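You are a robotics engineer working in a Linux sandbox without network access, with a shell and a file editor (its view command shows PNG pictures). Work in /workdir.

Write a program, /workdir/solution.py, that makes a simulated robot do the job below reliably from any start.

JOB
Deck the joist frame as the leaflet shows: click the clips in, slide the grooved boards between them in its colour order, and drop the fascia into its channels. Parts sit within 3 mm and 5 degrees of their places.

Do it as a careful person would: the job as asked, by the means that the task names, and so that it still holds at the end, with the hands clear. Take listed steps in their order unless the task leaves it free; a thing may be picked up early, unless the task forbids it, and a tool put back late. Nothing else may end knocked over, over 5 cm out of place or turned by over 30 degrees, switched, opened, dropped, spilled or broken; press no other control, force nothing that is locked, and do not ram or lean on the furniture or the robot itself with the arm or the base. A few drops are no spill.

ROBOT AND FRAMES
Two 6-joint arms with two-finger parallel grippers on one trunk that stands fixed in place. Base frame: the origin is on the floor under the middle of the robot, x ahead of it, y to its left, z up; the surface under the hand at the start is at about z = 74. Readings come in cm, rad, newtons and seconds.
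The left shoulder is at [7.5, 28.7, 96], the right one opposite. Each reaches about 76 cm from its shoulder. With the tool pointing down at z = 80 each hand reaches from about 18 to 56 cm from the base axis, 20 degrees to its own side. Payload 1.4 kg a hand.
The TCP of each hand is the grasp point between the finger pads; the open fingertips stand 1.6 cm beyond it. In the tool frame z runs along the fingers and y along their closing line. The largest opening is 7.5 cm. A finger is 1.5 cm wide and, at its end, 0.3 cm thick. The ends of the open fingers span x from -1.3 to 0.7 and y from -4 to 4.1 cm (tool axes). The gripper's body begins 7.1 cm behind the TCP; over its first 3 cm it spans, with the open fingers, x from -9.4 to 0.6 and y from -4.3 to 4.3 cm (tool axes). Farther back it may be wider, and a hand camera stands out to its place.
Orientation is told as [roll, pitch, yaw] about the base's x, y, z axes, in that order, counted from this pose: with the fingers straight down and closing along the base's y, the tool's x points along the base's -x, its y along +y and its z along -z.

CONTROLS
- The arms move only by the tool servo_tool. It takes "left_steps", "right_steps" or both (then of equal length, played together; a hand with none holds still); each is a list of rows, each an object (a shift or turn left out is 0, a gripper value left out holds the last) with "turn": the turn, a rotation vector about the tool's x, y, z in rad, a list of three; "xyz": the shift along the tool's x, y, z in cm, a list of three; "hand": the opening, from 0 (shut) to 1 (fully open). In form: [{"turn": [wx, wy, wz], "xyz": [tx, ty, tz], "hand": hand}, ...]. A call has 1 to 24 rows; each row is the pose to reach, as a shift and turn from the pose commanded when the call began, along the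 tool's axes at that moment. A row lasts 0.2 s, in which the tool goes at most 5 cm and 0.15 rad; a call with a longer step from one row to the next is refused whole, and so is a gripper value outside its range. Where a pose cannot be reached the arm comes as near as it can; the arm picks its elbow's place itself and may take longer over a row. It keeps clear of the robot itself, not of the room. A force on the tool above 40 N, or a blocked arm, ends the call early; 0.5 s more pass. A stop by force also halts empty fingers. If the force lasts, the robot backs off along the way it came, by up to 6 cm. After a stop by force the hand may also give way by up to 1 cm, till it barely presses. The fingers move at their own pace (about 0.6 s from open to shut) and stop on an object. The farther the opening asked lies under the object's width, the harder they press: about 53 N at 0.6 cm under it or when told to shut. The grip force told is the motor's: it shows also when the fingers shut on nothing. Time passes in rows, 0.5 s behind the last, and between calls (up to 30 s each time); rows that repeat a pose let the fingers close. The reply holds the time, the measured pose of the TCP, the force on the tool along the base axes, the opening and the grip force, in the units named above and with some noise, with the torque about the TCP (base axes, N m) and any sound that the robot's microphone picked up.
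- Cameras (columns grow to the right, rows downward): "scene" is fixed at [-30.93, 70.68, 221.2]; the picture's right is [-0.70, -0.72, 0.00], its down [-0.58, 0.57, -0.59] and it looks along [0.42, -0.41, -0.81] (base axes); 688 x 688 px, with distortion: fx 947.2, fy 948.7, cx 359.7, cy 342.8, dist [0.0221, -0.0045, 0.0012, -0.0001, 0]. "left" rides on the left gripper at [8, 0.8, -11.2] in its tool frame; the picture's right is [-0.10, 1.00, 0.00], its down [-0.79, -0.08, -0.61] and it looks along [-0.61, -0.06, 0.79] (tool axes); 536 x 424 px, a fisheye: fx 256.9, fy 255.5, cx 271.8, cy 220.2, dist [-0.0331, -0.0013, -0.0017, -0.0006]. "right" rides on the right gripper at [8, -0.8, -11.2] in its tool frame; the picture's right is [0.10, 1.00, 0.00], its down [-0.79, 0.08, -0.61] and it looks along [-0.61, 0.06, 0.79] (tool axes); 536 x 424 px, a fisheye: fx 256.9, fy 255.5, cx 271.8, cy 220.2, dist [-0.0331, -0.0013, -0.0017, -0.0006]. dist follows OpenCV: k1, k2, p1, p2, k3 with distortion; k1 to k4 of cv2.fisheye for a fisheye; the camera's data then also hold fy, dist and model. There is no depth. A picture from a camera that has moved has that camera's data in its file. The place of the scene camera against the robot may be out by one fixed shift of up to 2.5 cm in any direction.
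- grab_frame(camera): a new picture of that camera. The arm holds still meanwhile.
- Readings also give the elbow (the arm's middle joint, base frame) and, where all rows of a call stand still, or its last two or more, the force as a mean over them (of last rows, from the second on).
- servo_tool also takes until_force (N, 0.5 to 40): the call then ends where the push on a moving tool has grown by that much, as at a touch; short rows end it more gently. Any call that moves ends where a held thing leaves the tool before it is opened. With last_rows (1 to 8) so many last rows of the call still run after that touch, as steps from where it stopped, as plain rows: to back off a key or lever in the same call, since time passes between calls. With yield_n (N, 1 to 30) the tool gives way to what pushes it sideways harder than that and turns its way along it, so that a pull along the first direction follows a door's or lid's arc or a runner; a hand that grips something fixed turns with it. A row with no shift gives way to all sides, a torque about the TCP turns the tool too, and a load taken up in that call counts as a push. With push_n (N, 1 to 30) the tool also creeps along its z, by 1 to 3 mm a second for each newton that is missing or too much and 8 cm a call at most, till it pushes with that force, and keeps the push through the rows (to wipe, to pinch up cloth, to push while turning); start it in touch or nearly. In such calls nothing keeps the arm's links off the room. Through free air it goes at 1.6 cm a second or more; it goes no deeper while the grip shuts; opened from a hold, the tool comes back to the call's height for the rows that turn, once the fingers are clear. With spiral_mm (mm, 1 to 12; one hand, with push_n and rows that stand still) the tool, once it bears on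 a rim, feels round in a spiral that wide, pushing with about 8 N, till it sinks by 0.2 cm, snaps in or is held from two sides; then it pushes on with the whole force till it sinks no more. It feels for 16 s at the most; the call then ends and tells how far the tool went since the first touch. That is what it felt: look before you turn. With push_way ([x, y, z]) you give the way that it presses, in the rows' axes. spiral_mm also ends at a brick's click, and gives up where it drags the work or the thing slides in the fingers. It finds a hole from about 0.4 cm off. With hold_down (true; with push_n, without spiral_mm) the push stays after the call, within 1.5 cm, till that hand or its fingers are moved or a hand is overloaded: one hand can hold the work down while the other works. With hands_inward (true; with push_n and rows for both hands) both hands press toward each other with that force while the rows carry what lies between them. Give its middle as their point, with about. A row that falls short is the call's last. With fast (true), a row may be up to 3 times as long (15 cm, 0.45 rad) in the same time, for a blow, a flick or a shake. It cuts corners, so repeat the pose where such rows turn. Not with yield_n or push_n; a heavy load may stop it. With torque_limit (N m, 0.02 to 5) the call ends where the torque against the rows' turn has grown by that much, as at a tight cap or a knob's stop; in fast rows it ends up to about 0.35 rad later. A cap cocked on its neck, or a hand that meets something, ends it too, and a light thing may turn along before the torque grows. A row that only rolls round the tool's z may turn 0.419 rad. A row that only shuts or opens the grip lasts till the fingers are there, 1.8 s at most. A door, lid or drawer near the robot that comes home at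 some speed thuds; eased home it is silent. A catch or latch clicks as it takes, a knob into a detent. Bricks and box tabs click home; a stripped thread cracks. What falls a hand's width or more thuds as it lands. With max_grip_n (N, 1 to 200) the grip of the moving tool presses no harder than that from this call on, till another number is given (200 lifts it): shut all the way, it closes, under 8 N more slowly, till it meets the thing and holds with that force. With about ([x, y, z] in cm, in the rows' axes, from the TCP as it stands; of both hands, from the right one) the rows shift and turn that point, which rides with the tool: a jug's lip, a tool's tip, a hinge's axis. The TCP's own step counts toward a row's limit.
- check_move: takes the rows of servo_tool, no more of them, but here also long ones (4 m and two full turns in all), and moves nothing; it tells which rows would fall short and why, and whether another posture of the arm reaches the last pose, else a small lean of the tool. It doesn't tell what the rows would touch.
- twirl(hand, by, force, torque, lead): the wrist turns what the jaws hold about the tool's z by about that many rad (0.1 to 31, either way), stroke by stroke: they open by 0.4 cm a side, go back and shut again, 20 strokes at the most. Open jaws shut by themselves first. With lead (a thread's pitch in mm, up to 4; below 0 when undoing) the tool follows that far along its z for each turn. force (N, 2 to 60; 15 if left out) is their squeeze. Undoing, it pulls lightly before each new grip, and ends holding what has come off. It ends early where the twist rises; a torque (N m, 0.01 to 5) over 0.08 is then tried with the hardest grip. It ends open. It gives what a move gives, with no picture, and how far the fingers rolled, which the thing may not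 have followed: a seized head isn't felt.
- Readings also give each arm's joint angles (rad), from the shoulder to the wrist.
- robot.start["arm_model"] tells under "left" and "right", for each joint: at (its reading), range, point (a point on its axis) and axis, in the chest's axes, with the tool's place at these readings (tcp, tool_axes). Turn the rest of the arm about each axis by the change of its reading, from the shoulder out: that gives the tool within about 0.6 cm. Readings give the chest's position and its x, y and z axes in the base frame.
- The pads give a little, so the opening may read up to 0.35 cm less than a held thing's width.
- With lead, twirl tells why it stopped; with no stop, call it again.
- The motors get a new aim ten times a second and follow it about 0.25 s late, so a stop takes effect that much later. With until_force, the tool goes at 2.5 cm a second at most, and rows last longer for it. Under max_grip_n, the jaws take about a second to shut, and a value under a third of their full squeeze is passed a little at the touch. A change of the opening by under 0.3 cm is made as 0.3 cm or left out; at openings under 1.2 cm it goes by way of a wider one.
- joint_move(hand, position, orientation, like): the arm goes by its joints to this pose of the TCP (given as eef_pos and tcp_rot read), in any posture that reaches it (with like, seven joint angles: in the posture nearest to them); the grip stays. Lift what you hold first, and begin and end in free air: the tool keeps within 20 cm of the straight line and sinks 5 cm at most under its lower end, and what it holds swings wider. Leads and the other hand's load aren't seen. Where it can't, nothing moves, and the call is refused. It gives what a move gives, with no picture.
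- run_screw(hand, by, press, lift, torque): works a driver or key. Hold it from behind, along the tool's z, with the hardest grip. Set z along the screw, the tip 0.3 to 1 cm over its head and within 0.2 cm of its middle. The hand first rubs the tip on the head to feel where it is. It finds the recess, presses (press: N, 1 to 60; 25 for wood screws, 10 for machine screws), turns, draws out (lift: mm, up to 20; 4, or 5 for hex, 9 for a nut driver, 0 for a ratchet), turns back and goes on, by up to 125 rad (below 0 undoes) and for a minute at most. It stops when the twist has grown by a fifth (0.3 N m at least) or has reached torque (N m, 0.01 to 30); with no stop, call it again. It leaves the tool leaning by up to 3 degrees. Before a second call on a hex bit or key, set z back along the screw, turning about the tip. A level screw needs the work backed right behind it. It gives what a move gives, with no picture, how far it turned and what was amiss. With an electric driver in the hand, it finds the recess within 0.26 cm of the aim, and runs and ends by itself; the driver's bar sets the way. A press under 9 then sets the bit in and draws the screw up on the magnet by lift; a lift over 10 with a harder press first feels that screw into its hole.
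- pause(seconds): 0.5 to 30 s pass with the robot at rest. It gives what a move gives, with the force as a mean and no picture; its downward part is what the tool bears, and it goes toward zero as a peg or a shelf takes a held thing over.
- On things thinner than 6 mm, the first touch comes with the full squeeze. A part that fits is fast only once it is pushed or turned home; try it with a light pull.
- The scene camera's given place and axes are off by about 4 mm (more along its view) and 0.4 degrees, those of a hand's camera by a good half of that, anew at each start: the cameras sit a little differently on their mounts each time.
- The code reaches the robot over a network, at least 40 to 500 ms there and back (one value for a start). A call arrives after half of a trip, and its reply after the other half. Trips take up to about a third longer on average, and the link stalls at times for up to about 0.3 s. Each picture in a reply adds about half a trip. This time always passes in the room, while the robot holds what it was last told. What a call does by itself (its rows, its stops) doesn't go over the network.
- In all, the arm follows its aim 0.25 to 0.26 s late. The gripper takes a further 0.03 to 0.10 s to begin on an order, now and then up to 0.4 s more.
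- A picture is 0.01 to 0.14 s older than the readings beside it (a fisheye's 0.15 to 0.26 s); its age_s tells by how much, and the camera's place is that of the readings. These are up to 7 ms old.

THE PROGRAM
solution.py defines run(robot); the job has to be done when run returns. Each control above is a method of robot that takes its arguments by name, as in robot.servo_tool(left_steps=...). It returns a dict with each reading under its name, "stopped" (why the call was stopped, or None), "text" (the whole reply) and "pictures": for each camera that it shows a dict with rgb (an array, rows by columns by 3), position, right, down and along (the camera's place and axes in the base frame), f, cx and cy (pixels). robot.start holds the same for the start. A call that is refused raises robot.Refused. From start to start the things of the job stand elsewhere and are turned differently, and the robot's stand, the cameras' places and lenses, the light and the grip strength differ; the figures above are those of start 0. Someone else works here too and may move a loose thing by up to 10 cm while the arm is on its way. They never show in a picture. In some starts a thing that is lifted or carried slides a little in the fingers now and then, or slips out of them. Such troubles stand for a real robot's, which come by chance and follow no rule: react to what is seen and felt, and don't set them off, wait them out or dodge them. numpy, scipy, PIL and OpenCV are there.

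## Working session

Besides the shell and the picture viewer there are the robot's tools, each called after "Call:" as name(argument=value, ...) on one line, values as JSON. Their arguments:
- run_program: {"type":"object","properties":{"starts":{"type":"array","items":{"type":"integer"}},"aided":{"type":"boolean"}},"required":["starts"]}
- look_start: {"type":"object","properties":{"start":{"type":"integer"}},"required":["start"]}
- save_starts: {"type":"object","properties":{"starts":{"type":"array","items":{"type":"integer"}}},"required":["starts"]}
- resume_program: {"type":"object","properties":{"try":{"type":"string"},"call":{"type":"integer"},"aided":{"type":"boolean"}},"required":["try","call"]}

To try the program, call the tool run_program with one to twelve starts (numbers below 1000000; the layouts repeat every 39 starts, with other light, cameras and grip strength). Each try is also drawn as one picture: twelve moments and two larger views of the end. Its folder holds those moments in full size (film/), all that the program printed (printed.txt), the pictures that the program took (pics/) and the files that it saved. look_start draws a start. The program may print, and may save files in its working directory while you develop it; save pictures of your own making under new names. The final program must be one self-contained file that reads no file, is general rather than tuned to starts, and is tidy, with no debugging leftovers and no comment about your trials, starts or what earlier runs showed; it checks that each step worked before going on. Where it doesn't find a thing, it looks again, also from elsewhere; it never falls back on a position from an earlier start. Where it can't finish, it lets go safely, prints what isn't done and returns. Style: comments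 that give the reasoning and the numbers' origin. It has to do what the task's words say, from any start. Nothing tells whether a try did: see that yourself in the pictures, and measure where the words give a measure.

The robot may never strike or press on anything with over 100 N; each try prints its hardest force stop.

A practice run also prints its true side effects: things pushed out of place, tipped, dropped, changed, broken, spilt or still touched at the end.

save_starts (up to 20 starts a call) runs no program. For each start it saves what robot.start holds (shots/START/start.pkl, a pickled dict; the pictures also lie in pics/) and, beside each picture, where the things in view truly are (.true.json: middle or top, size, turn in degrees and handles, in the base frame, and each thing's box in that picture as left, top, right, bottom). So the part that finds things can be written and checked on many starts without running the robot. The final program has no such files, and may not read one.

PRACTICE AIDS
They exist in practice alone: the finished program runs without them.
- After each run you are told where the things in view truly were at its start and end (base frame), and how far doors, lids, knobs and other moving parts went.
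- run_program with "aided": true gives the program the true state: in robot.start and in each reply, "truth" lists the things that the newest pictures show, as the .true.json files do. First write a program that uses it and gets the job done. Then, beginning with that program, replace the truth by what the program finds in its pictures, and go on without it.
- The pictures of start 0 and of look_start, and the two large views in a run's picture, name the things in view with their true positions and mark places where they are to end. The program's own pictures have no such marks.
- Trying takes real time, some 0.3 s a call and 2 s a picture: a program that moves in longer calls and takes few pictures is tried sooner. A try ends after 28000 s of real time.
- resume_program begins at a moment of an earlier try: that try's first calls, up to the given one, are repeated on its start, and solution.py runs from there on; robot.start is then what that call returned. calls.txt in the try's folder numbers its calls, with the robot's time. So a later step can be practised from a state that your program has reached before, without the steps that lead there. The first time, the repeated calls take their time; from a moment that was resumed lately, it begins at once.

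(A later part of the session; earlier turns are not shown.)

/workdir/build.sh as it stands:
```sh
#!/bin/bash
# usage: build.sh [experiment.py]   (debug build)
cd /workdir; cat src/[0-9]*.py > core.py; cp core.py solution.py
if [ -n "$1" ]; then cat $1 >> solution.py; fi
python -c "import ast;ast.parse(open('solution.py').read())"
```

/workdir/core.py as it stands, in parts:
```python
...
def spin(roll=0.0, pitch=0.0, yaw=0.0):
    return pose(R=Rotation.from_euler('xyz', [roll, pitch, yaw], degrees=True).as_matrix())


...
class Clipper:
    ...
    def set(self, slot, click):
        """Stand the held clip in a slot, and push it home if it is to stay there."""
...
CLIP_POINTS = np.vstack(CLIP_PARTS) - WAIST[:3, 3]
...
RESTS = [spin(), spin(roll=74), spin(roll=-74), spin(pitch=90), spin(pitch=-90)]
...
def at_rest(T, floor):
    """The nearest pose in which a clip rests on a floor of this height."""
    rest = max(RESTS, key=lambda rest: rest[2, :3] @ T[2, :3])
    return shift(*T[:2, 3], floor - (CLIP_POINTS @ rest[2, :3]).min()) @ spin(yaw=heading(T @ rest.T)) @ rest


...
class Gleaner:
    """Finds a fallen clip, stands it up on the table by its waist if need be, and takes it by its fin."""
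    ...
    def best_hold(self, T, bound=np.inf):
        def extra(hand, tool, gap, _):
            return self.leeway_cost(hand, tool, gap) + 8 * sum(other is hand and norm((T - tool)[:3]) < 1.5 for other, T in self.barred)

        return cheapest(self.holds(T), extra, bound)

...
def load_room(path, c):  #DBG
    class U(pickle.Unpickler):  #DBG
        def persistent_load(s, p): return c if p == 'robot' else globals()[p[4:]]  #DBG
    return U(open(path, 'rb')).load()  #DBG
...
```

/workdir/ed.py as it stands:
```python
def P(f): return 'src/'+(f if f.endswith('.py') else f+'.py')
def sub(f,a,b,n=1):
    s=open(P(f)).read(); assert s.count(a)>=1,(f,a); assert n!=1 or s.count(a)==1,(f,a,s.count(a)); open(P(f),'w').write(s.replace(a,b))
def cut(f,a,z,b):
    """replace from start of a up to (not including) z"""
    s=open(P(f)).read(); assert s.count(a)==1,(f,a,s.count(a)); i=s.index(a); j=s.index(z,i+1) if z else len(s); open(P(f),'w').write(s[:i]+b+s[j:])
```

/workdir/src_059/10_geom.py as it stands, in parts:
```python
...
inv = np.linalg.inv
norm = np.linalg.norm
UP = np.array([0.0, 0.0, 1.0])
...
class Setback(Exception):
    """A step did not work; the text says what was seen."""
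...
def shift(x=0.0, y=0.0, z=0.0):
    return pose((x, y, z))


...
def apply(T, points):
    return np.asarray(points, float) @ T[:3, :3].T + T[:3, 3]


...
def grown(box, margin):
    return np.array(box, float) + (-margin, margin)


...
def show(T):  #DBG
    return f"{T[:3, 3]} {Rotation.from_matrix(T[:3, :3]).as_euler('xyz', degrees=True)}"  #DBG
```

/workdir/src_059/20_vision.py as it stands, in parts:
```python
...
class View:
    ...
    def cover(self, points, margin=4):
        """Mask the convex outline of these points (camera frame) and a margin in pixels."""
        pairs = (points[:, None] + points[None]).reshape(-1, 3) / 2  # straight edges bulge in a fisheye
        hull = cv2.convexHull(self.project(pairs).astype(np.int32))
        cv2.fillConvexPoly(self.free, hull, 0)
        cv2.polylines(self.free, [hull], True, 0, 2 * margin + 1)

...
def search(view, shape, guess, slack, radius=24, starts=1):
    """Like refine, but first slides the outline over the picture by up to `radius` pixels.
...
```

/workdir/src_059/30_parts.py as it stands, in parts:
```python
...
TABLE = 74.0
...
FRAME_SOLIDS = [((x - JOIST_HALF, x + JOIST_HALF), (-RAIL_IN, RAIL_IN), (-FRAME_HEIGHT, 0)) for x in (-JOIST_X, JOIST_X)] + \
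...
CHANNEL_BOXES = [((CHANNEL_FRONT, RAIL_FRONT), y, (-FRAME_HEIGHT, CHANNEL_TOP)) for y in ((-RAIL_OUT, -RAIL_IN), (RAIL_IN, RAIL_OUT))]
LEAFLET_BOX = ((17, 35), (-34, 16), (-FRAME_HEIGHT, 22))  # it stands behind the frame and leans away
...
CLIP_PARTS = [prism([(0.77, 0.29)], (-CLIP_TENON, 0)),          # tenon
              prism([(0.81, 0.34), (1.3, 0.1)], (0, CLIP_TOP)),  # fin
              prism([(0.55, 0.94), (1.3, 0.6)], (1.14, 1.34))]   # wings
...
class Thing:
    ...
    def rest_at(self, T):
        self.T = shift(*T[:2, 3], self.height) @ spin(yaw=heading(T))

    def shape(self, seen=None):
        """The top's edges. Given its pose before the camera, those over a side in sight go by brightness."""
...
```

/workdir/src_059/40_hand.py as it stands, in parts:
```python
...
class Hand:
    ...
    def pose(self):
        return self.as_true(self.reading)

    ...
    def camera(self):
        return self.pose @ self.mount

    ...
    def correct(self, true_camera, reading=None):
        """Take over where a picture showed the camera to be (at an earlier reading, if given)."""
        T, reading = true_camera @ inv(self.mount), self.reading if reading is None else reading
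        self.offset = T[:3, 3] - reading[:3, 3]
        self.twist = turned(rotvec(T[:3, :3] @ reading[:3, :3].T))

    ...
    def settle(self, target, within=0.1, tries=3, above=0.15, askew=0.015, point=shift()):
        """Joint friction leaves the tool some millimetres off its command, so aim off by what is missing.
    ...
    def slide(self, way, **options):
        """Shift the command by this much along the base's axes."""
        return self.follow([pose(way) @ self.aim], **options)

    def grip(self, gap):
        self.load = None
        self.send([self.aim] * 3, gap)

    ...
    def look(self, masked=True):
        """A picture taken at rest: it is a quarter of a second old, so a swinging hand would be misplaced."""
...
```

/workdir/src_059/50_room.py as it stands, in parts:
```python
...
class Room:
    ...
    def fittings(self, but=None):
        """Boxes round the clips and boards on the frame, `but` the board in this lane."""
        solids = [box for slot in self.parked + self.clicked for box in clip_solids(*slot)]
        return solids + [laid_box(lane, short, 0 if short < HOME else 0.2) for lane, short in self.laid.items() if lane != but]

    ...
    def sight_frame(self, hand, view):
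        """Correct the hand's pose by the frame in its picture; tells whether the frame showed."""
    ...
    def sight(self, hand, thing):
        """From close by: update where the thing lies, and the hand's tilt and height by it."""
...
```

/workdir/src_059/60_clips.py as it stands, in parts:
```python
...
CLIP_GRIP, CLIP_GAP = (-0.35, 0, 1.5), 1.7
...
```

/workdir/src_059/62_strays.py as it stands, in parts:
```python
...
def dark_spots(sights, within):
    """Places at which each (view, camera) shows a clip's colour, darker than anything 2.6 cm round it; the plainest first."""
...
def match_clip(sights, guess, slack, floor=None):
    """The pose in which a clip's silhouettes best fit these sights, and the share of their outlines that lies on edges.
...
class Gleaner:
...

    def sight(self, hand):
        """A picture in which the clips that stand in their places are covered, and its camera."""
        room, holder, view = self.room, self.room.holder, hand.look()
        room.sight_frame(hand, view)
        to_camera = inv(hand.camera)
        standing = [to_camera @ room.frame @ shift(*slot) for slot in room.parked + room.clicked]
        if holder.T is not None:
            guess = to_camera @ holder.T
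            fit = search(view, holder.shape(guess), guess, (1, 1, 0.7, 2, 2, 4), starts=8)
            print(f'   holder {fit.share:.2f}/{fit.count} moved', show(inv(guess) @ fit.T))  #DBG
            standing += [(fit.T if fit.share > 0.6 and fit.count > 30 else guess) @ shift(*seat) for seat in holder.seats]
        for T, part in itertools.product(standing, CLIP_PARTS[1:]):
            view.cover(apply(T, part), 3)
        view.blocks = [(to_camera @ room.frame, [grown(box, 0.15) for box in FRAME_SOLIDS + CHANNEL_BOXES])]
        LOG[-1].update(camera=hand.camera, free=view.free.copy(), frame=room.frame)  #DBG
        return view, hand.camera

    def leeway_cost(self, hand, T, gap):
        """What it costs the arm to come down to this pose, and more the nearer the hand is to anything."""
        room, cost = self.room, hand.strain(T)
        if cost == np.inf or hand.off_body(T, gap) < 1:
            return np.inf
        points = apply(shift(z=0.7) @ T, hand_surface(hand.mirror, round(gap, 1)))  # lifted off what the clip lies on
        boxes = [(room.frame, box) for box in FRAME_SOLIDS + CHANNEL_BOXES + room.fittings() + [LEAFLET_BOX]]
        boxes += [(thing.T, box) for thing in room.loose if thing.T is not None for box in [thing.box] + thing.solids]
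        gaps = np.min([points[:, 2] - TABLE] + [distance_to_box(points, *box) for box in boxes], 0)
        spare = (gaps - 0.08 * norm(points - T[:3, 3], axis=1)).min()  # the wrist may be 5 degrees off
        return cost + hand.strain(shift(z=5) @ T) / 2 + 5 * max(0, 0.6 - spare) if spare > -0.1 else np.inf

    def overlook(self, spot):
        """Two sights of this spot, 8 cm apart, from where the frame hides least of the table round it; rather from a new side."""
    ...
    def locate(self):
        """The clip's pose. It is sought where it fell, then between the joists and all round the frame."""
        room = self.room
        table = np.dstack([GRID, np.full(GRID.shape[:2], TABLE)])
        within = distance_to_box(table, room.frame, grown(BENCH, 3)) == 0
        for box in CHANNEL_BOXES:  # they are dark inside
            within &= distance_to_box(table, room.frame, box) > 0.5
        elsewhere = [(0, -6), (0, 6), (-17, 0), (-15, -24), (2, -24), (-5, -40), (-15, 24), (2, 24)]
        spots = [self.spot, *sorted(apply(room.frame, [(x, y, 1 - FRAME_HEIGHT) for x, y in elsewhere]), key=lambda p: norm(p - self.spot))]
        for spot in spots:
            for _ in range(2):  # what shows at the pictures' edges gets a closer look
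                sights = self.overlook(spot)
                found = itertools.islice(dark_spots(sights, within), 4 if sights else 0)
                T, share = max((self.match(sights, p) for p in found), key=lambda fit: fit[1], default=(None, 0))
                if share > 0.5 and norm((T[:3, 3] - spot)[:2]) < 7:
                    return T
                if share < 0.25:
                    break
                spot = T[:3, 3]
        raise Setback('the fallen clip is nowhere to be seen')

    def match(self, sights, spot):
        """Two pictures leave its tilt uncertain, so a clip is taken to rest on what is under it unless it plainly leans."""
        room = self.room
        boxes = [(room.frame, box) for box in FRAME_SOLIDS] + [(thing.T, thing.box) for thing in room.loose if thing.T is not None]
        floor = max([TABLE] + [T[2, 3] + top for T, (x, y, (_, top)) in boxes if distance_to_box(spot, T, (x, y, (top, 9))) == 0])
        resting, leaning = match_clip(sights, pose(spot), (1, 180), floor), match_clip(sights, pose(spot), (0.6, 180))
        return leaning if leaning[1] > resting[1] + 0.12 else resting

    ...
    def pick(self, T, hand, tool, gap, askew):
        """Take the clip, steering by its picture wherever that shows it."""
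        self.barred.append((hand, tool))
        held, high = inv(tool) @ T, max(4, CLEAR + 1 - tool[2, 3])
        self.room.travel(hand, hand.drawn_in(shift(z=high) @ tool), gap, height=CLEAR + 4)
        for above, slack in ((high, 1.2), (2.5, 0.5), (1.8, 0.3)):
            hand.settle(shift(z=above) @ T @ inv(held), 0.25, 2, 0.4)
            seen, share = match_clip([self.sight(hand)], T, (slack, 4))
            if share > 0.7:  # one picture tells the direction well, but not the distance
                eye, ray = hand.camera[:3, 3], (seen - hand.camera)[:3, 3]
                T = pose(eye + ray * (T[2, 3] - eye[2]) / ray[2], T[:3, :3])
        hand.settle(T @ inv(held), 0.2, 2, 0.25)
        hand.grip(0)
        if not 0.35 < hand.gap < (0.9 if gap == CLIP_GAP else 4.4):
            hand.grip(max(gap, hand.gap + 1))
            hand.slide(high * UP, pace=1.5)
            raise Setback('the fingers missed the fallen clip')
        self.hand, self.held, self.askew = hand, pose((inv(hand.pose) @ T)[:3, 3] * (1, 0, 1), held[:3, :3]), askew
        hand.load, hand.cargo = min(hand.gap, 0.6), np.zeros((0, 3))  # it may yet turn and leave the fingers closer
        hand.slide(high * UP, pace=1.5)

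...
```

View /workdir/v/a.png

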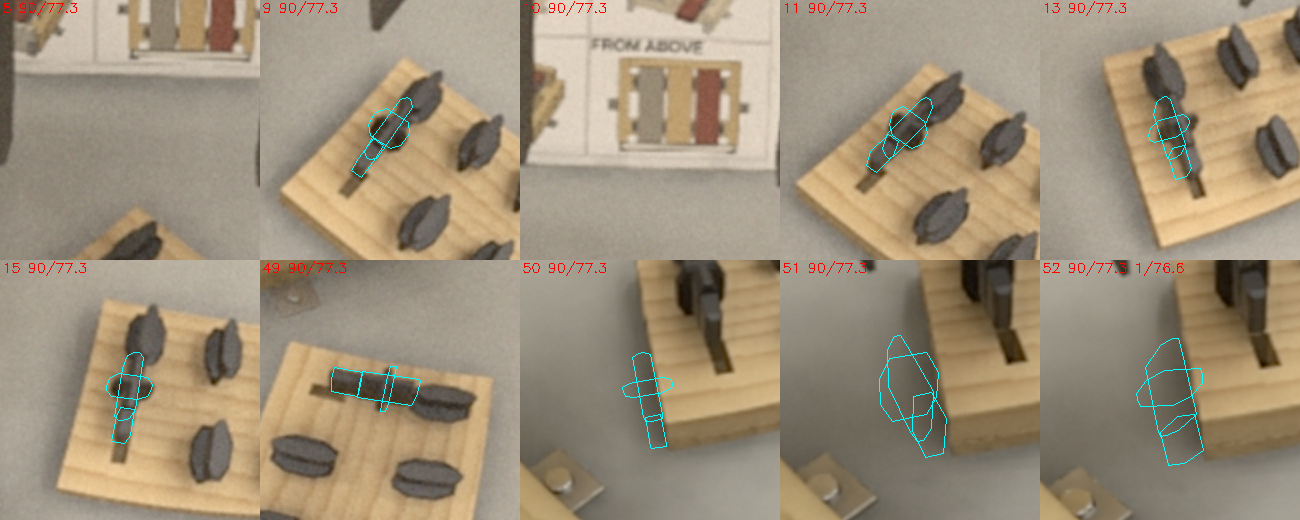

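```bash
cd /workdir && cat > e1.py <<'E'
from ed import *
f='62_strays'
cut(f,'    def sight(self, hand):','        view.blocks = [(to_camera','''    def sight(self, hand):
        """A picture in which the clips that stand in their places are covered, and its camera."""
        room, holder, view = self.room, self.room.holder, hand.look()
        anchored = room.sight_frame(hand, view)
        standing = [room.frame @ shift(*slot) for slot in room.parked + room.clicked]
        if holder.T is not None:  # the frame tells where it is, and it stands in for the frame where that does not show
            guess = inv(hand.camera) @ holder.T
            fit = search(view, holder.shape(guess), guess, (1, 1, 0.7, 2, 2, 4), starts=8)
            print(f'   holder {fit.share:.2f}/{fit.count} moved', show(inv(guess) @ fit.T))  #DBG
            if fit.share > 0.85 and fit.count > 60 and anchored:
                holder.rest_at(hand.camera @ fit.T)
            elif fit.share > 0.85 and fit.count > 60:
                hand.correct(holder.T @ inv(fit.T))
            standing += [holder.T @ shift(*seat) for seat in holder.seats]
        to_camera = inv(hand.camera)
        for T, part in itertools.product(standing, CLIP_PARTS[1:]):
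            view.cover(apply(to_camera @ T, part), 3)
''')
cut(f,'        for spot in spots:\n','    def match(self','''        best = (0.35, None)  # a clip that is half hidden has to do if nothing better shows
        for spot in spots:
            for _ in range(2):  # what shows at the pictures' edges gets a closer look
                sights = self.overlook(spot)
                found = itertools.islice(dark_spots(sights, within), 4 if sights else 0)
                T, share = max((self.match(sights, p) for p in found), key=lambda fit: fit[1], default=(None, 0))
                if share < 0.25:
                    break
                if share > best[0] and norm((T[:3, 3] - spot)[:2]) < 7:
                    best = (share, T)
                if best[0] > 0.5:
                    return best[1]
                spot = T[:3, 3]
        if best[1] is None:
            raise Setback('the fallen clip is nowhere to be seen')
        return best[1]

''')
cut(f,'        for above, slack in ((high, 1.2)','        self.hand, self.held, self.askew = hand, pose(','''        for above, slack in ((high, 1.2), (2.5, 0.5), (1.8, 0.3), (0, 0)):
            hand.settle(shift(z=above) @ T @ inv(held), 0.2, 2, 0.4 if above else 0.25)
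            blocked = (hand.pose @ held - T)[2, 3] > above + 1.2
            if blocked or not above:
                break
            seen, share = match_clip([self.sight(hand)], T, (slack, 4))
            if share > 0.7:  # one picture tells the direction well, but not the distance
                eye, ray = hand.camera[:3, 3], (seen - hand.camera)[:3, 3]
                T = pose(eye + ray * (T[2, 3] - eye[2]) / ray[2], T[:3, :3])
        if not blocked:
            hand.grip(0)
        if blocked or not 0.35 < hand.gap < (0.9 if gap == CLIP_GAP else 4.4):
            hand.grip(gap if blocked else max(gap, hand.gap + 1))
            hand.slide(high * UP, pace=1.5)
            raise Setback('the fingers missed the fallen clip')
''')
E
python3 e1.py && sed -n 235,302p src/40_hand.py; grep -n -A14 'def correct' src/40_hand.py
```

```text
        The wrist is far softer than the shoulder, so a command that just sinks would push askew.
        Instead each joint is told to turn as far as the load would bend it.
        """
        joints = self.arm.solve(T, self.joints)
        joints = self.joints if joints is None else joints
        free, J = self.arm.forward(joints)
        bend = J.T @ np.r_[-UP, np.cross(free[:3, :3] @ point, -UP)] / 100 / STIFFNESS
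        return [T @ inv(free) @ self.arm.forward(joints + bend * force)[0] for force in forces]

    def press(self, point, force):
        """Push down until the force has grown by this much; the command goes half as far again, for the joints' friction."""
        before = self.aim
        aims = self.bent(before, point, np.arange(1, 25) / 16 * force)
        self.send(aims, until_force=force)
        if not self.reply['stopped']:
            last_row = re.search(r'the arm can: row (\d+)', self.reply['text'])
            self.aim = aims[int(last_row[1]) - 1 if last_row else -1]
            self.follow([before])

    def slide(self, way, **options):
        """Shift the command by this much along the base's axes."""
        return self.follow([pose(way) @ self.aim], **options)

    def grip(self, gap):
        self.load = None
        self.send([self.aim] * 3, gap)

    def view(self, picture, gap):
        """A picture of this hand's camera with the hand's own parts masked."""
        view, to_camera = View(picture, self.table_colour), inv(self.mount)
        for side, lines in finger_lines(self.mirror, gap):
            for part in (slice(0, 2), slice(1, None)):
                view.cover(apply(to_camera, np.vstack([line[part] for line in lines])))
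            root = ((-5, 0.6), side * (gap / 2 + np.array([0.25, 2.4])), (-7.5, -5))
            view.cover(apply(to_camera, corners(root)))
        # The rack and the body behind it, in slices, since the fisheye bends their edge.
        for y in np.arange(-4.8, 4, 1.6):
            view.cover(apply(to_camera, corners(((0, 0.7), (y, y + 1.6), (-14, -6.5)))))
        return view

    def look(self, masked=True):
        """A picture taken at rest: it is a quarter of a second old, so a swinging hand would be misplaced."""
        for _ in range(3):
            picture = self.robot.grab_frame(camera=self.side)['pictures'][self.side]
            moved = norm((self.reading @ self.given_mount)[:3, 3] - picture['position'])
            if moved < 0.22:
                break
            print('   swinging', moved)  #DBG
            self.note(self.robot.pause(seconds=0.5))
        view = self.view(picture, self.gap) if masked else View(picture, self.table_colour)
        LOG.append(dict(side=self.side, picture=picture, reading=self.reading, pose=self.pose, mount=self.mount, white=self.table_colour, gap=self.gap, t=self.reply['time_s'], truth=getattr(self.robot, 'truth', None)))  #DBG
        print(f'   pic {len(LOG) - 1} {self.side}')  #DBG
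        return view

    def calibrate(self):
        """The camera sits some 2 mm off its given place; its view of the open fingers tells how."""
        view = self.look(masked=False)
        # Turned about the camera, so that the slack stays a shift of 2 mm and a turn of 0.2 degrees.
        shape = finger_shape(self.mirror, self.gap)
        shape.points = shape.points - self.mount[:3, 3]
        to_eye = pose(self.mount[:3, 3])
        fit = search(view, shape, inv(self.mount) @ to_eye, (0.2, 0.2, 0.2, 0.2, 0.2, 0.2), radius=10)
        print('calib', self.side, fit.share, fit.count, show(to_eye @ inv(fit.T)))  #DBG
        if fit.share > 0.6:
            self.mount = to_eye @ inv(fit.T)
        return fit.share > 0.6


99:    def correct(self, true_camera, reading=None):
100-        """Take over where a picture showed the camera to be (at an earlier reading, if given)."""
101-        T, reading = true_camera @ inv(self.mount), self.reading if reading is None else reading
102-        self.offset = T[:3, 3] - reading[:3, 3]
103-        self.twist = turned(rotvec(T[:3, :3] @ reading[:3, :3].T))
104-
105-    def reaches(self, T, elbow=ELBOW):
106-        return self.arm.allows(self.arm.solve(self.as_read(T)), elbow)
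107-
108-    def strain(self, T, elbow=ELBOW):
109-        """What a pose costs: infinite out of reach, and something where the arm is stretched or its wrist wound up."""
110-        joints = self.arm.solve(self.as_read(T))
111-        if not self.arm.allows(joints, elbow):
112-            return np.inf
113-        spare = min((joints - self.arm.limits[0]).min(), (self.arm.limits[1] - joints).min())
```

```bash
cd /workdir && ./build.sh x18.py && cat > q22.py <<'E'
from core import *
import sys,glob,io,contextlib
rng=np.random.default_rng(int(sys.argv[1]))
seen=set()
for d in sorted(glob.glob('runs/053_*')):
    f=sorted(glob.glob(d+'/ck_*.pkl'),key=lambda s:float(s.split('ck_')[1][:-4]))[0]
    n,room=load_room(f,None); fx=round(room.frame[0,3])
    if fx in seen or (fx//5)%2!=int(sys.argv[1])%2: continue
    seen.add(fx); g=Gleaner(room); rng=np.random.default_rng(1); out=[]
    for k in range(14):
        while 1:
            T=at_rest(room.frame@shift(rng.uniform(-2.2,2.2),rng.uniform(-10,10))@spin(yaw=rng.uniform(0,360))@RESTS[rng.choice([1,2,1,2,3])],TABLE)
            p=apply(inv(room.frame)@T,CLIP_POINTS)
            if abs(p[:,0]).max()<3.08 and abs(p[:,1]).max()<11.5: break
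        c,h=g.best_hold(T); q=apply(inv(room.frame),T[:3,3])
        out.append(f"({q[0]:.1f},{q[1]:.0f})"+('--' if h is None else f"{c:.0f}{'a' if h[3] else ''}"))
    print(room.frame[:2,3].round(),' '.join(out),flush=True)
E
(timeout 560 python3 q22.py 0 > o0.txt 2>&1 & timeout 560 python3 q22.py 1 > o1.txt 2>&1; wait); sort o0.txt o1.txt; grep -n -A12 'def hand_boxes\|def finger_lines' src/40_hand.py src/30_parts.py
```

```text
[43. 10.] (0.1,9)28a (-0.8,-2)25a (-0.4,1)22 (0.2,-3)23 (-0.9,-1)26a (-1.3,-5)23 (-1.0,-0)26a (1.0,1)25a (0.5,6)27a (0.4,-5)26a (0.0,5)25a (1.4,4)27a (1.3,-6)28a (1.0,7)23
[48. -0.] (0.1,9)28a (-0.8,-2)28a (-0.4,1)23 (0.2,-3)23 (-0.9,-1)30a (-1.3,-5)23 (-1.0,-0)29a (1.0,1)25a (0.5,6)27a (0.4,-5)26a (0.0,5)25a (1.4,4)27a (1.3,-6)28a (1.0,7)23
[53. 10.] (0.1,9)28a (-0.8,-2)28a (-0.4,1)23 (0.2,-3)24 (-0.9,-1)30a (-1.3,-5)-- (-1.0,-0)30a (1.0,1)25a (0.5,6)27a (0.4,-5)28a (0.0,5)25a (1.4,4)27a (1.3,-6)28a (1.0,7)23
[58.  5.] (0.1,9)-- (-0.8,-2)-- (-0.4,1)40a (0.2,-3)39a (-0.9,-1)-- (-1.3,-5)-- (-1.0,-0)-- (1.0,1)29a (0.5,6)29a (0.4,-5)37a (0.0,5)-- (1.4,4)27a (1.3,-6)29a (1.0,7)25
src/30_parts.py:158:def finger_lines(mirror, gap):
src/30_parts.py-159-    """Per finger: its side (+-1 along the tool's y) and both outlines at this opening."""
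src/30_parts.py-160-    for side, lines in FINGER_OUTLINES.items():
src/30_parts.py-161-        closing = (0, side * (gap - FULL_GAP) / 2, 0)
src/30_parts.py-162-        yield side * mirror, [(np.array(line) + closing) * (1, mirror, 1) for line in lines]
src/30_parts.py-163-
src/30_parts.py-164-
src/30_parts.py-165-def hand_hull(mirror, gap):
src/30_parts.py-166-    """Balls (centre in tool axes, radius) round the camera, its bracket, the wrist, the fingers and the body."""
src/30_parts.py-167-    balls = [(8.8, -0.7 * mirror, -12.3, 2.0), (4, 0, -13, 1.0), (0, 0, -21, 4.5)]
src/30_parts.py-168-    for s in (-1, 1):
src/30_parts.py-169-        balls += [(x, s * (gap / 2 + r), z, r) for x, z, r in ((0, 1.3, 0.15), (0.2, -1.2, 0.4), (-2.6, -1.2, 0.4),
src/30_parts.py-170-                                                               (0, -3.5, 0.8), (-0.6, -5.5, 1.2), (-6, -5.5, 1.2))]
--
src/30_parts.py:175:def hand_boxes(gap):
src/30_parts.py-176-    """Boxes (tool axes) round the fingers' ends, their roots, the body, the wrist and the camera."""
src/30_parts.py-177-    tips, roots = gap / 2 + 0.9, gap / 2 + 2.6
src/30_parts.py-178-    return [((-3.4, 0.9), (-tips, tips), (-1.3, 1.9)), ((-6.5, 0.9), (-roots, roots), (-7, -1.3)),
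src/30_parts.py-179-            ((-9.6, 2), (-5, 5), (-10.5, -6.5)), ((-6, 6), (-6, 6), (-28, -10.5)), ((0, 10.3), (-2.3, 2.3), (-14, -10.6))]
src/30_parts.py-180-
src/30_parts.py-181-
src/30_parts.py-182-def finger_shape(mirror, gap):
src/30_parts.py-183-    edges = []
src/30_parts.py-184-    for side, lines in finger_lines(mirror, gap):
src/30_parts.py-185-        for line, bright in zip(lines, (-side, side)):
src/30_parts.py-186-            for a, b in zip(line, line[1:]):
src/30_parts.py-187-                edges.append((a + 0.1 * (b - a), b - 0.1 * (b - a), (0, bright, 0), 8))
```

```bash
cd /workdir && cat > e1.py <<'E'
from ed import *
f='62_strays'
sub(f,'''        boxes = [(room.frame, box) for box in FRAME_SOLIDS + CHANNEL_BOXES + room.fittings() + [LEAFLET_BOX]]
''','''        walls = [grown(box, -0.3) for box in FRAME_SOLIDS]  # a finger may brush them
        boxes = [(room.frame, box) for box in walls + CHANNEL_BOXES + room.fittings() + [LEAFLET_BOX]]
''')
E
python3 e1.py; ./build.sh x18.py; (timeout 560 python3 q22.py 0 > o0.txt 2>&1 & timeout 560 python3 q22.py 1 > o1.txt 2>&1; wait); sort o0.txt o1.txt
```

```text
[43. 10.] (0.1,9)24 (-0.8,-2)25a (-0.4,1)20 (0.2,-3)21 (-0.9,-1)25a (-1.3,-5)21 (-1.0,-0)25a (1.0,1)25a (0.5,6)23 (0.4,-5)23 (0.0,5)25a (1.4,4)26a (1.3,-6)26a (1.0,7)21
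[48. -0.] (0.1,9)23 (-0.8,-2)26a (-0.4,1)21 (0.2,-3)21 (-0.9,-1)27a (-1.3,-5)22 (-1.0,-0)28a (1.0,1)25a (0.5,6)23 (0.4,-5)23 (0.0,5)25a (1.4,4)26a (1.3,-6)26a (1.0,7)21
[53. 10.] (0.1,9)24 (-0.8,-2)26a (-0.4,1)21 (0.2,-3)22 (-0.9,-1)27a (-1.3,-5)31a (-1.0,-0)28a (1.0,1)25a (0.5,6)23 (0.4,-5)26a (0.0,5)25a (1.4,4)26a (1.3,-6)26a (1.0,7)21
[58.  5.] (0.1,9)-- (-0.8,-2)-- (-0.4,1)32a (0.2,-3)33a (-0.9,-1)-- (-1.3,-5)-- (-1.0,-0)-- (1.0,1)27a (0.5,6)27a (0.4,-5)31a (0.0,5)28a (1.4,4)26a (1.3,-6)27a (1.0,7)23
```

Call:
run_program(starts=[306,313,317,323,326,327], aided=true)

```text
start 306: the program ran to its end; ended at 800 s after 388 calls; force stops 0; side effects: none; picture: runs/060_start306/film.png
truly, at the start (base frame, cm): grey grooved board middle [59.1, 25.7, 75.2], turned -81.0 degrees; beige grooved board middle [59.4, 37.6, 75.2], turned 103.0 degrees; red grooved board middle [37.5, 22.5, 75.2], turned 99.0 degrees; white fascia board middle [33.8, -17.6, 77.7], turned -75.0 degrees; black deck clip middle [48.8, -16.2, 76.6], turned -109.0 degrees; black deck clip middle [47.5, -19.8, 76.6], turned -109.0 degrees; black deck clip middle [46.3, -23.4, 76.6], turned -109.0 degrees; black deck clip middle [45.0, -27.0, 76.6], turned -109.0 degrees; black deck clip middle [53.5, -17.9, 76.6], turned -109.0 degrees; black deck clip middle [52.2, -21.5, 76.6], turned -109.0 degrees; black deck clip middle [51.0, -25.1, 76.6], turned -109.0 degrees; black deck clip middle [49.7, -28.6, 76.6], turned -109.0 degrees; clip holder middle [49.2, -22.4, 75.0], turned -109.0 degrees
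truly, at the end (base frame, cm): grey grooved board middle [59.1, 25.7, 75.2], turned -81.0 degrees; beige grooved board middle [59.4, 37.6, 75.2], turned 103.0 degrees; red grooved board middle [37.5, 22.5, 75.2], turned 99.0 degrees; white fascia board middle [33.8, -17.6, 77.7], turned -75.0 degrees; black deck clip middle [48.2, 14.6, 79.6], turned -89.0 degrees; black deck clip middle [48.2, 8.2, 79.6], turned 90.0 degrees; black deck clip middle [48.2, 1.8, 79.6], turned 89.0 degrees; black deck clip middle [44.8, -27.1, 76.6], turned -108.0 degrees; black deck clip middle [53.1, -17.9, 76.6], turned -108.0 degrees; black deck clip middle [51.9, -21.5, 76.6], turned -108.0 degrees; black deck clip middle [50.7, -25.1, 76.6], turned -108.0 degrees; black deck clip middle [49.5, -28.7, 76.6], turned -108.0 degrees; clip holder middle [49.0, -22.5, 75.0], turned -108.0 degrees; deck leaflet middle [80.6, 3.4, 87.3], turned -93.0 degrees; orange border piece middle [47.2, 53.9, 75.1], turned -1.0 degrees; brown border piece middle [47.2, 60.5, 75.1], turned 1.0 degrees
!DROP [(array([-14., -12.,  -4.]), 74)]
!GLEAN [-14. -12.  -4.] 74 21 left 4 False [ -0. -20. -85.] [74]
!GLEAN [-18.   8.  -4.] 74 13 left 4 False [  0.  28. -91.] [74]
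!GLEAN [-17.  -0.  -3.] 0 0 left 1.7 False [   0.  -30. -118.] [0]
!-> True 160
! 209.1 ['heard: thud']
!DROP [(array([-1., -2., -4.]), 74)]
!GLEAN [-2. -2. -4.] 74 37 right 4.6 True [ 18. -10.  -3.] [74]
!GLEAN [-19.   8.  -4.] 74 13 left 4 False [  0.  28. -90.] [74]
!GLEAN [-18.  -0.  -3.] 0 0 left 1.7 False [   0.  -30. -120.] [0]
!-> True 167
!DROP [(array([-14., -25.,  -3.]), 180)]
!GLEAN [-14. -24.  -4.] 7 6 right 1.7 False [  2.  -9. -34.] [180]
! 535.2 550.8 the fingers missed the fin
!GLEAN [-4. -0.  1.] 74 13 right 4 False [ -0. -45.  73.] [74]
!GLEAN [-16.  -1.  -4.] 74 20 left 4 False [  0. -10. -34.] [74]
!GLEAN [-18.   8.  -4.] 74 13 left 4 False [  0.  28. -89.] [74]
!GLEAN [-17.  -0.  -3.] 0 4 right 1.7 False [ -0. -25.  58.] [0]
!-> True 399
 113 pics 816s

start 313: the program ran to its end; ended at 183 s after 77 calls; force stops 0; side effects: none; picture: runs/060_start313/film.png
truly, at the start (base frame, cm): grey grooved board middle [54.5, 26.0, 75.2], turned -96.0 degrees; beige grooved board middle [67.2, 35.1, 75.2], turned -98.0 degrees; red grooved board middle [34.0, 25.9, 75.2], turned -14.0 degrees; white fascia board middle [33.8, -10.9, 77.7], turned -68.0 degrees; black deck clip middle [50.3, -13.5, 76.6], turned -98.0 degrees; black deck clip middle [49.8, -17.2, 76.6], turned -98.0 degrees; black deck clip middle [49.2, -21.0, 76.6], turned -98.0 degrees; black deck clip middle [48.7, -24.8, 76.6], turned -98.0 degrees; black deck clip middle [55.3, -14.2, 76.6], turned -98.0 degrees; black deck clip middle [54.7, -17.9, 76.6], turned -98.0 degrees; black deck clip middle [54.2, -21.7, 76.6], turned -98.0 degrees; black deck clip middle [53.7, -25.5, 76.6], turned -98.0 degrees; folded blue t-shirt middle [44.8, -60.2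, 77.1], turned -89.0 degrees; folded blue t-shirt middle [45.1, -59.8, 75.0], turned -91.0 degrees
truly, at the end (base frame, cm): grey grooved board middle [54.5, 26.0, 75.2], turned -96.0 degrees; beige grooved board middle [67.2, 35.1, 75.2], turned -98.0 degrees; red grooved board middle [34.0, 25.9, 75.2], turned -14.0 degrees; white fascia board middle [33.8, -10.9, 77.7], turned -68.0 degrees; black deck clip middle [48.2, 14.6, 79.6], turned -90.0 degrees; black deck clip middle [49.1, -20.9, 76.6], turned -98.0 degrees; black deck clip middle [48.6, -24.7, 76.6], turned -97.0 degrees; black deck clip middle [55.1, -14.0, 76.6], turned -98.0 degrees; black deck clip middle [54.6, -17.8, 76.6], turned -98.0 degrees; black deck clip middle [54.1, -21.6, 76.6], turned -98.0 degrees; black deck clip middle [53.6, -25.3, 76.6], turned -97.0 degrees; deck leaflet middle [80.1, 5.6, 87.3], turned -95.0 degrees; folded blue t-shirt middle [44.8, -60.2, 77.1], turned -89.0 degrees; clip holder middle [51.9, -19.4, 75.0], turned -98.0 degrees; folded blue t-shirt middle [45.1, -59.8, 75.0], turned -91.0 degrees; orange border piece middle [47.2, 53.9, 75.1], turned -1.0 degrees
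! 34.2 ['heard: thud']
!DROP [(array([ -2., -10.,  -3.]), 0)]
! 16.6 46.1 no hand gets at the fallen clip
!GLEAN [-2. -9. -3.] 0 3 left 1.7 False [ -0. -30. -29.] [0]
! 92.0 57.2 the fingers missed the fallen clip
!-> False 147
 25 pics 140s

start 317: the program ran to its end; ended at 579 s after 303 calls; force stops 2, the hardest at 40 N; side effects: none; picture: runs/060_start317/film.png
truly, at the start (base frame, cm): grey grooved board middle [46.1, 33.2, 75.2], turned -94.0 degrees; beige grooved board middle [55.3, 44.5, 75.2], turned -87.0 degrees; red grooved board middle [26.1, 31.7, 75.2], turned -4.0 degrees; white fascia board middle [25.0, -5.5, 77.7], turned -88.0 degrees; black deck clip middle [42.3, -11.9, 76.6], turned -130.0 degrees; black deck clip middle [39.9, -14.8, 76.6], turned -130.0 degrees; black deck clip middle [37.4, -17.7, 76.6], turned -130.0 degrees; black deck clip middle [35.0, -20.6, 76.6], turned -130.0 degrees; black deck clip middle [46.1, -15.1, 76.6], turned -130.0 degrees; black deck clip middle [43.7, -18.0, 76.6], turned -130.0 degrees; black deck clip middle [41.3, -20.9, 76.6], turned -130.0 degrees; black deck clip middle [38.9, -23.8, 76.6], turned -130.0 degrees; clip holder middle [40.6, -17.8, 75.0], turned -130.0 degrees
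truly, at the end (base frame, cm): grey grooved board middle [46.1, 33.2, 75.2], turned -94.0 degrees; beige grooved board middle [55.3, 44.5, 75.2], turned -87.0 degrees; red grooved board middle [26.1, 31.7, 75.2], turned -4.0 degrees; white fascia board middle [25.0, -5.5, 77.7], turned -88.0 degrees; black deck clip middle [38.2, 19.6, 79.6], turned -90.0 degrees; black deck clip middle [38.2, 13.2, 79.6], turned -89.0 degrees; black deck clip middle [38.2, 6.8, 79.6], turned 91.0 degrees; black deck clip middle [35.0, -20.6, 76.6], turned -129.0 degrees; black deck clip middle [46.0, -15.0, 76.6], turned -128.0 degrees; black deck clip middle [43.6, -17.9, 76.6], turned -129.0 degrees; black deck clip middle [41.2, -20.9, 76.6], turned -129.0 degrees; black deck clip middle [38.8, -23.8, 76.6], turned -129.0 degrees; clip holder middle [40.5, -17.8, 75.0], turned -129.0 degrees; folded blue t-shirt middle [34.7, -55.2, 77.1], turned -89.0 degrees; folded blue t-shirt middle [35.0, -54.8, 75.0], turned -91.0 degrees; deck leaflet middle [70.0, -3.3, 87.3], turned -85.0 degrees
!DROP [(array([ -2., -21.,  -2.]), 90)]
!GLEAN [ -1. -21.  -2.] 90 20 right 3.3 False [  0. -10. -38.] [90]
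!GLEAN [-18.   4.  -4.] 90 14 left 3.3 False [   0.  -38. -119.] [90]
!GLEAN [-2. 32. -3.] 0 1 left 1.7 False [  0. -20. -60.] [0]
!-> True 144
! 191.8 ['heard: thud']
!DROP [(array([-2., -1., -4.]), 74)]
!GLEAN [-1. -1. -4.] 74 25 left 5.1 True [ 0.  0. -0.] [74]
!GLEAN [-2. 30. -4.] 74 15 left 4 False [  0. -38.  30.] [74]
!GLEAN [-1. 30. -4.] 74 15 left 4 False [  0. -38.  31.] [74]
!GLEAN [-1. 33. -3.] 0 1 left 1.7 False [  0. -20.  -6.] [0]
!-> True 228
!DROP [(array([ 0., -4., -4.]), 74)]
!GLEAN [ 0. -5. -4.] 74 25 left 5.0 True [  0. -20.  -0.] [74]
!GLEAN [-2. 32. -4.] 74 13 left 4 False [ -0. -38.  85.] [74]
!GLEAN [-1. 32. -3.] 0 1 left 1.7 False [  0. -25.  -2.] [0]
!-> True 138
 93 pics 616s

start 323: the program ran to its end; ended at 591 s after 252 calls; force stops 0; side effects: none; picture: runs/060_start323/film.png
truly, at the start (base frame, cm): grey grooved board middle [63.3, 19.1, 75.2], turned -89.0 degrees; beige grooved board middle [62.1, 28.2, 75.2], turned -77.0 degrees; red grooved board middle [40.1, 16.9, 75.2], turned 21.0 degrees; white fascia board middle [38.3, -32.1, 77.7], turned -67.0 degrees; black deck clip middle [51.4, -29.6, 76.6], turned -89.0 degrees; black deck clip middle [51.5, -33.4, 76.6], turned -89.0 degrees; black deck clip middle [51.6, -37.2, 76.6], turned -89.0 degrees; black deck clip middle [51.7, -41.0, 76.6], turned -89.0 degrees; black deck clip middle [56.4, -29.5, 76.6], turned -89.0 degrees; black deck clip middle [56.5, -33.3, 76.6], turned -89.0 degrees; black deck clip middle [56.6, -37.1, 76.6], turned -89.0 degrees; black deck clip middle [56.7, -40.9, 76.6], turned -89.0 degrees; clip holder middle [54.0, -35.3, 75.0], turned -89.0 degrees
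truly, at the end (base frame, cm): grey grooved board middle [63.3, 19.1, 75.2], turned -89.0 degrees; beige grooved board middle [62.1, 28.2, 75.2], turned -77.0 degrees; red grooved board middle [40.1, 16.9, 75.2], turned 21.0 degrees; white fascia board middle [38.3, -32.1, 77.7], turned -67.0 degrees; black deck clip middle [53.2, -1.8, 79.6], turned 90.0 degrees; black deck clip middle [53.2, 4.6, 79.6], turned -90.0 degrees; black deck clip middle [53.2, -8.2, 79.6], turned 90.0 degrees; black deck clip middle [51.4, -41.0, 76.6], turned -88.0 degrees; black deck clip middle [56.0, -29.5, 76.6], turned -88.0 degrees; black deck clip middle [56.1, -33.2, 76.6], turned -88.0 degrees; black deck clip middle [56.3, -37.0, 76.6], turned -88.0 degrees; black deck clip middle [56.4, -40.8, 76.6], turned -88.0 degrees; clip holder middle [53.7, -35.2, 75.0], turned -88.0 degrees; deck leaflet middle [85.8, -14.5, 87.3], turned -95.0 degrees; orange border piece middle [52.2, 43.9, 75.1], turned -1.0 degrees
! 35.2 ['heard: thud']
!DROP [(array([ -8., -20.,  -4.]), 74)]
!GLEAN [ -8. -20.  -4.] 74 17 right 4 False [  0. -38. -35.] [74]
!GLEAN [-18.   0.  -3.] 0 0 left 1.7 False [   0.  -30. -118.] [0]
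! rim
!-> True 156
!DROP [(array([-13., -21.,  -4.]), 90)]
!GLEAN [-13. -21.  -4.] 90 20 right 3.3 False [  0. -10.  -1.] [90]
!GLEAN [-18.   0.  -4.] 90 13 left 3.3 False [  0. -45. -59.] [90]
!GLEAN [-19.   4.  -3.] 0 0 right 1.7 False [  0. -30.  28.] [0]
!-> True 182
!DROP [(array([ 0., -4., -4.]), 74)]
!GLEAN [ 0. -5. -4.] 74 27 right 4.8 True [  0. -30.  -0.] [74]
!GLEAN [-21.  -1.  -4.] 74 13 right 4 False [  0.  28. -61.] [74]
!GLEAN [-18.   0.  -3.] 0 0 right 1.7 False [  0. -30.  61.] [0]
!-> True 164
 80 pics 592s

start 326: the program ran to its end; ended at 296 s after 146 calls; force stops 0; side effects: none; picture: runs/060_start326/film.png
truly, at the start (base frame, cm): grey grooved board middle [45.2, 26.1, 75.2], turned -90.0 degrees; beige grooved board middle [57.8, 35.4, 75.2], turned -102.0 degrees; red grooved board middle [27.1, 19.8, 75.2], turned 11.0 degrees; white fascia board middle [20.4, -14.8, 77.7], turned -87.0 degrees; black deck clip middle [40.1, -14.4, 76.6], turned -104.0 degrees; black deck clip middle [39.2, -18.1, 76.6], turned -104.0 degrees; black deck clip middle [38.3, -21.8, 76.6], turned -104.0 degrees; black deck clip middle [37.4, -25.5, 76.6], turned -104.0 degrees; black deck clip middle [44.9, -15.6, 76.6], turned -104.0 degrees; black deck clip middle [44.0, -19.3, 76.6], turned -104.0 degrees; black deck clip middle [43.2, -23.0, 76.6], turned -104.0 degrees; black deck clip middle [42.3, -26.7, 76.6], turned -104.0 degrees; clip holder middle [41.2, -20.5, 75.0], turned -104.0 degrees
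truly, at the end (base frame, cm): grey grooved board middle [45.2, 26.1, 75.2], turned -90.0 degrees; beige grooved board middle [57.8, 35.4, 75.2], turned -102.0 degrees; red grooved board middle [27.1, 19.8, 75.2], turned 11.0 degrees; white fascia board middle [20.4, -14.8, 77.7], turned -87.0 degrees; black deck clip middle [38.2, 14.6, 79.6], turned -90.0 degrees; black deck clip middle [38.2, 8.2, 79.6], turned -91.0 degrees; black deck clip middle [38.2, 1.8, 79.6], turned -90.0 degrees; black deck clip middle [37.3, -25.5, 76.6], turned -104.0 degrees; black deck clip middle [44.8, -15.6, 76.6], turned -104.0 degrees; black deck clip middle [43.9, -19.3, 76.6], turned -104.0 degrees; black deck clip middle [43.0, -22.9, 76.6], turned -104.0 degrees; black deck clip middle [42.1, -26.6, 76.6], turned -104.0 degrees; clip holder middle [41.1, -20.5, 75.0], turned -104.0 degrees; folded blue t-shirt middle [34.8, -60.2, 77.1], turned -89.0 degrees; folded blue t-shirt middle [35.1, -59.8, 75.0], turned -91.0 degrees; deck leaflet middle [71.8, 3.8, 87.3], turned -90.0 degrees
!DROP [(array([ -4., -17.,  -1.]), 0)]
!GLEAN [ -4. -18.  -1.] 0 1 left 1.7 False [  0. -30. -13.] [0]
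!-> True 58
! 105.7 ['heard: thud']
!DROP [(array([ -5., -15.,  -3.]), 0)]
!GLEAN [ -5. -15.  -3.] 0 3 left 1.7 False [  0. -25. -10.] [0]
! rim
!-> True 82
! 209.9 ['heard: thud']
!DROP [(array([-2., -6., -3.]), 0)]
!GLEAN [-1. -6. -3.] 0 0 left 1.7 False [  0. -30.  -5.] [0]
!-> True 85
 47 pics 280s

start 327: the program ran to its end; ended at 975 s after 436 calls; force stops 2, the hardest at 40 N; side effects: none; picture: runs/060_start327/film.png
truly, at the start (base frame, cm): grey grooved board middle [52.3, 16.8, 75.2], turned -98.0 degrees; beige grooved board middle [52.1, 29.4, 75.2], turned -89.0 degrees; red grooved board middle [25.5, 16.5, 75.2], turned -30.0 degrees; white fascia board middle [20.8, -22.6, 77.7], turned -100.0 degrees; black deck clip middle [33.5, -28.6, 76.6], turned -63.0 degrees; black deck clip middle [35.3, -31.9, 76.6], turned -63.0 degrees; black deck clip middle [37.0, -35.3, 76.6], turned -63.0 degrees; black deck clip middle [38.7, -38.7, 76.6], turned -63.0 degrees; black deck clip middle [38.0, -26.3, 76.6], turned -63.0 degrees; black deck clip middle [39.7, -29.7, 76.6], turned -63.0 degrees; black deck clip middle [41.5, -33.1, 76.6], turned -63.0 degrees; black deck clip middle [43.2, -36.4, 76.6], turned -63.0 degrees; clip holder middle [38.4, -32.5, 75.0], turned -63.0 degrees; deck leaflet middle [66.4, -14.4, 87.3], turned -98.0 degrees
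truly, at the end (base frame, cm): grey grooved board middle [52.3, 16.8, 75.2], turned -98.0 degrees; beige grooved board middle [52.1, 29.4, 75.2], turned -89.0 degrees; red grooved board middle [25.5, 16.5, 75.2], turned -30.0 degrees; white fascia board middle [19.3, -23.2, 74.8], turned -89.0 degrees; black deck clip middle [38.2, 4.6, 79.6], turned -90.0 degrees; black deck clip middle [38.2, -1.8, 79.6], turned 90.0 degrees; black deck clip middle [25.0, -9.8, 75.8], turned 122.0 degrees; black deck clip middle [38.2, -8.2, 79.6], turned -90.0 degrees; black deck clip middle [37.8, -26.3, 76.6], turned -63.0 degrees; black deck clip middle [39.5, -29.7, 76.6], turned -63.0 degrees; black deck clip middle [41.2, -33.0, 76.6], turned -63.0 degrees; black deck clip middle [42.9, -36.4, 76.6], turned -63.0 degrees; clip holder middle [38.1, -32.5, 75.0], turned -63.0 degrees; orange border piece middle [37.2, 43.9, 75.1], turned -1.0 degrees; brown border piece middle [37.2, 50.5, 75.1], turned 1.0 degrees; deck leaflet middle [66.4, -14.4, 87.3], turned -98.0 degrees
!DROP [(array([-15.,  -9.,  -4.]), 74)]
!GLEAN [-16.  -9.  -4.] 74 24 right 4 False [ 0. 15. -3.] [74]
!GLEAN [-18.  -8.  -4.] 74 13 right 4 False [ -0.  28. -88.] [74]
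!GLEAN [-18.  -4.  -3.] 0 0 left 1.7 False [   0.  -25. -149.] [0]
! 187.5 165.0 the fingers missed the fallen clip
!GLEAN [-19.  -3.  -4.] 74 20 left 4 False [ -0. -10. -59.] [74]
!GLEAN [-18.  -0.  -4.] 74 13 right 4 False [ 0. 28. 91.] [74]
!GLEAN [-18.  -4.  -3.] 0 0 left 1.7 False [   0.  -25. -151.] [0]
! rim
!-> True 345
! 397.9 ['heard: thud']
!DROP [(array([-1., -0., -4.]), 74)]
!GLEAN [-1. -1. -4.] 74 25 right 4.8 True [ 0.  0. -0.] [74]
! 443.4 483.8 what the right hand held has slipped out
!GLEAN [-2. -3. -4.] 74 25 right 4.8 True [ 0.  0. -0.] [74]
!GLEAN [-14. -36.  -4.] 74 13 right 4 False [ 0. 28. 88.] [74]
!GLEAN [-18.  -4.  -3.] 0 0 left 1.7 False [  -0.  -30. -150.] [0]
! rim
! rim
!-> True 267
!DROP [(array([-14., -40.,  -4.]), 74)]
!GLEAN [-14. -39.  -4.] 74 13 right 4 False [  0. -45. -77.] [74]
!GLEAN [-18.  -8.  -3.] 0 1 left 1.7 False [   0.  -25. -145.] [0]
! 786.0 755.8 the fingers missed the fallen clip
!GLEAN [-18.  -7.  -4.] 74 20 right 4 False [  0. -20. 126.] [74]
!GLEAN [-18.   1.  -4.] 74 13 right 4 False [ 0. 28. 92.] [74]
!GLEAN [-18.  -5.  -3.] 0 1 left 1.7 False [   0.  -25. -148.] [0]
! 927.2 909.1 the fingers missed the fallen clip
!-> False 288
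 133 pics 925s
```

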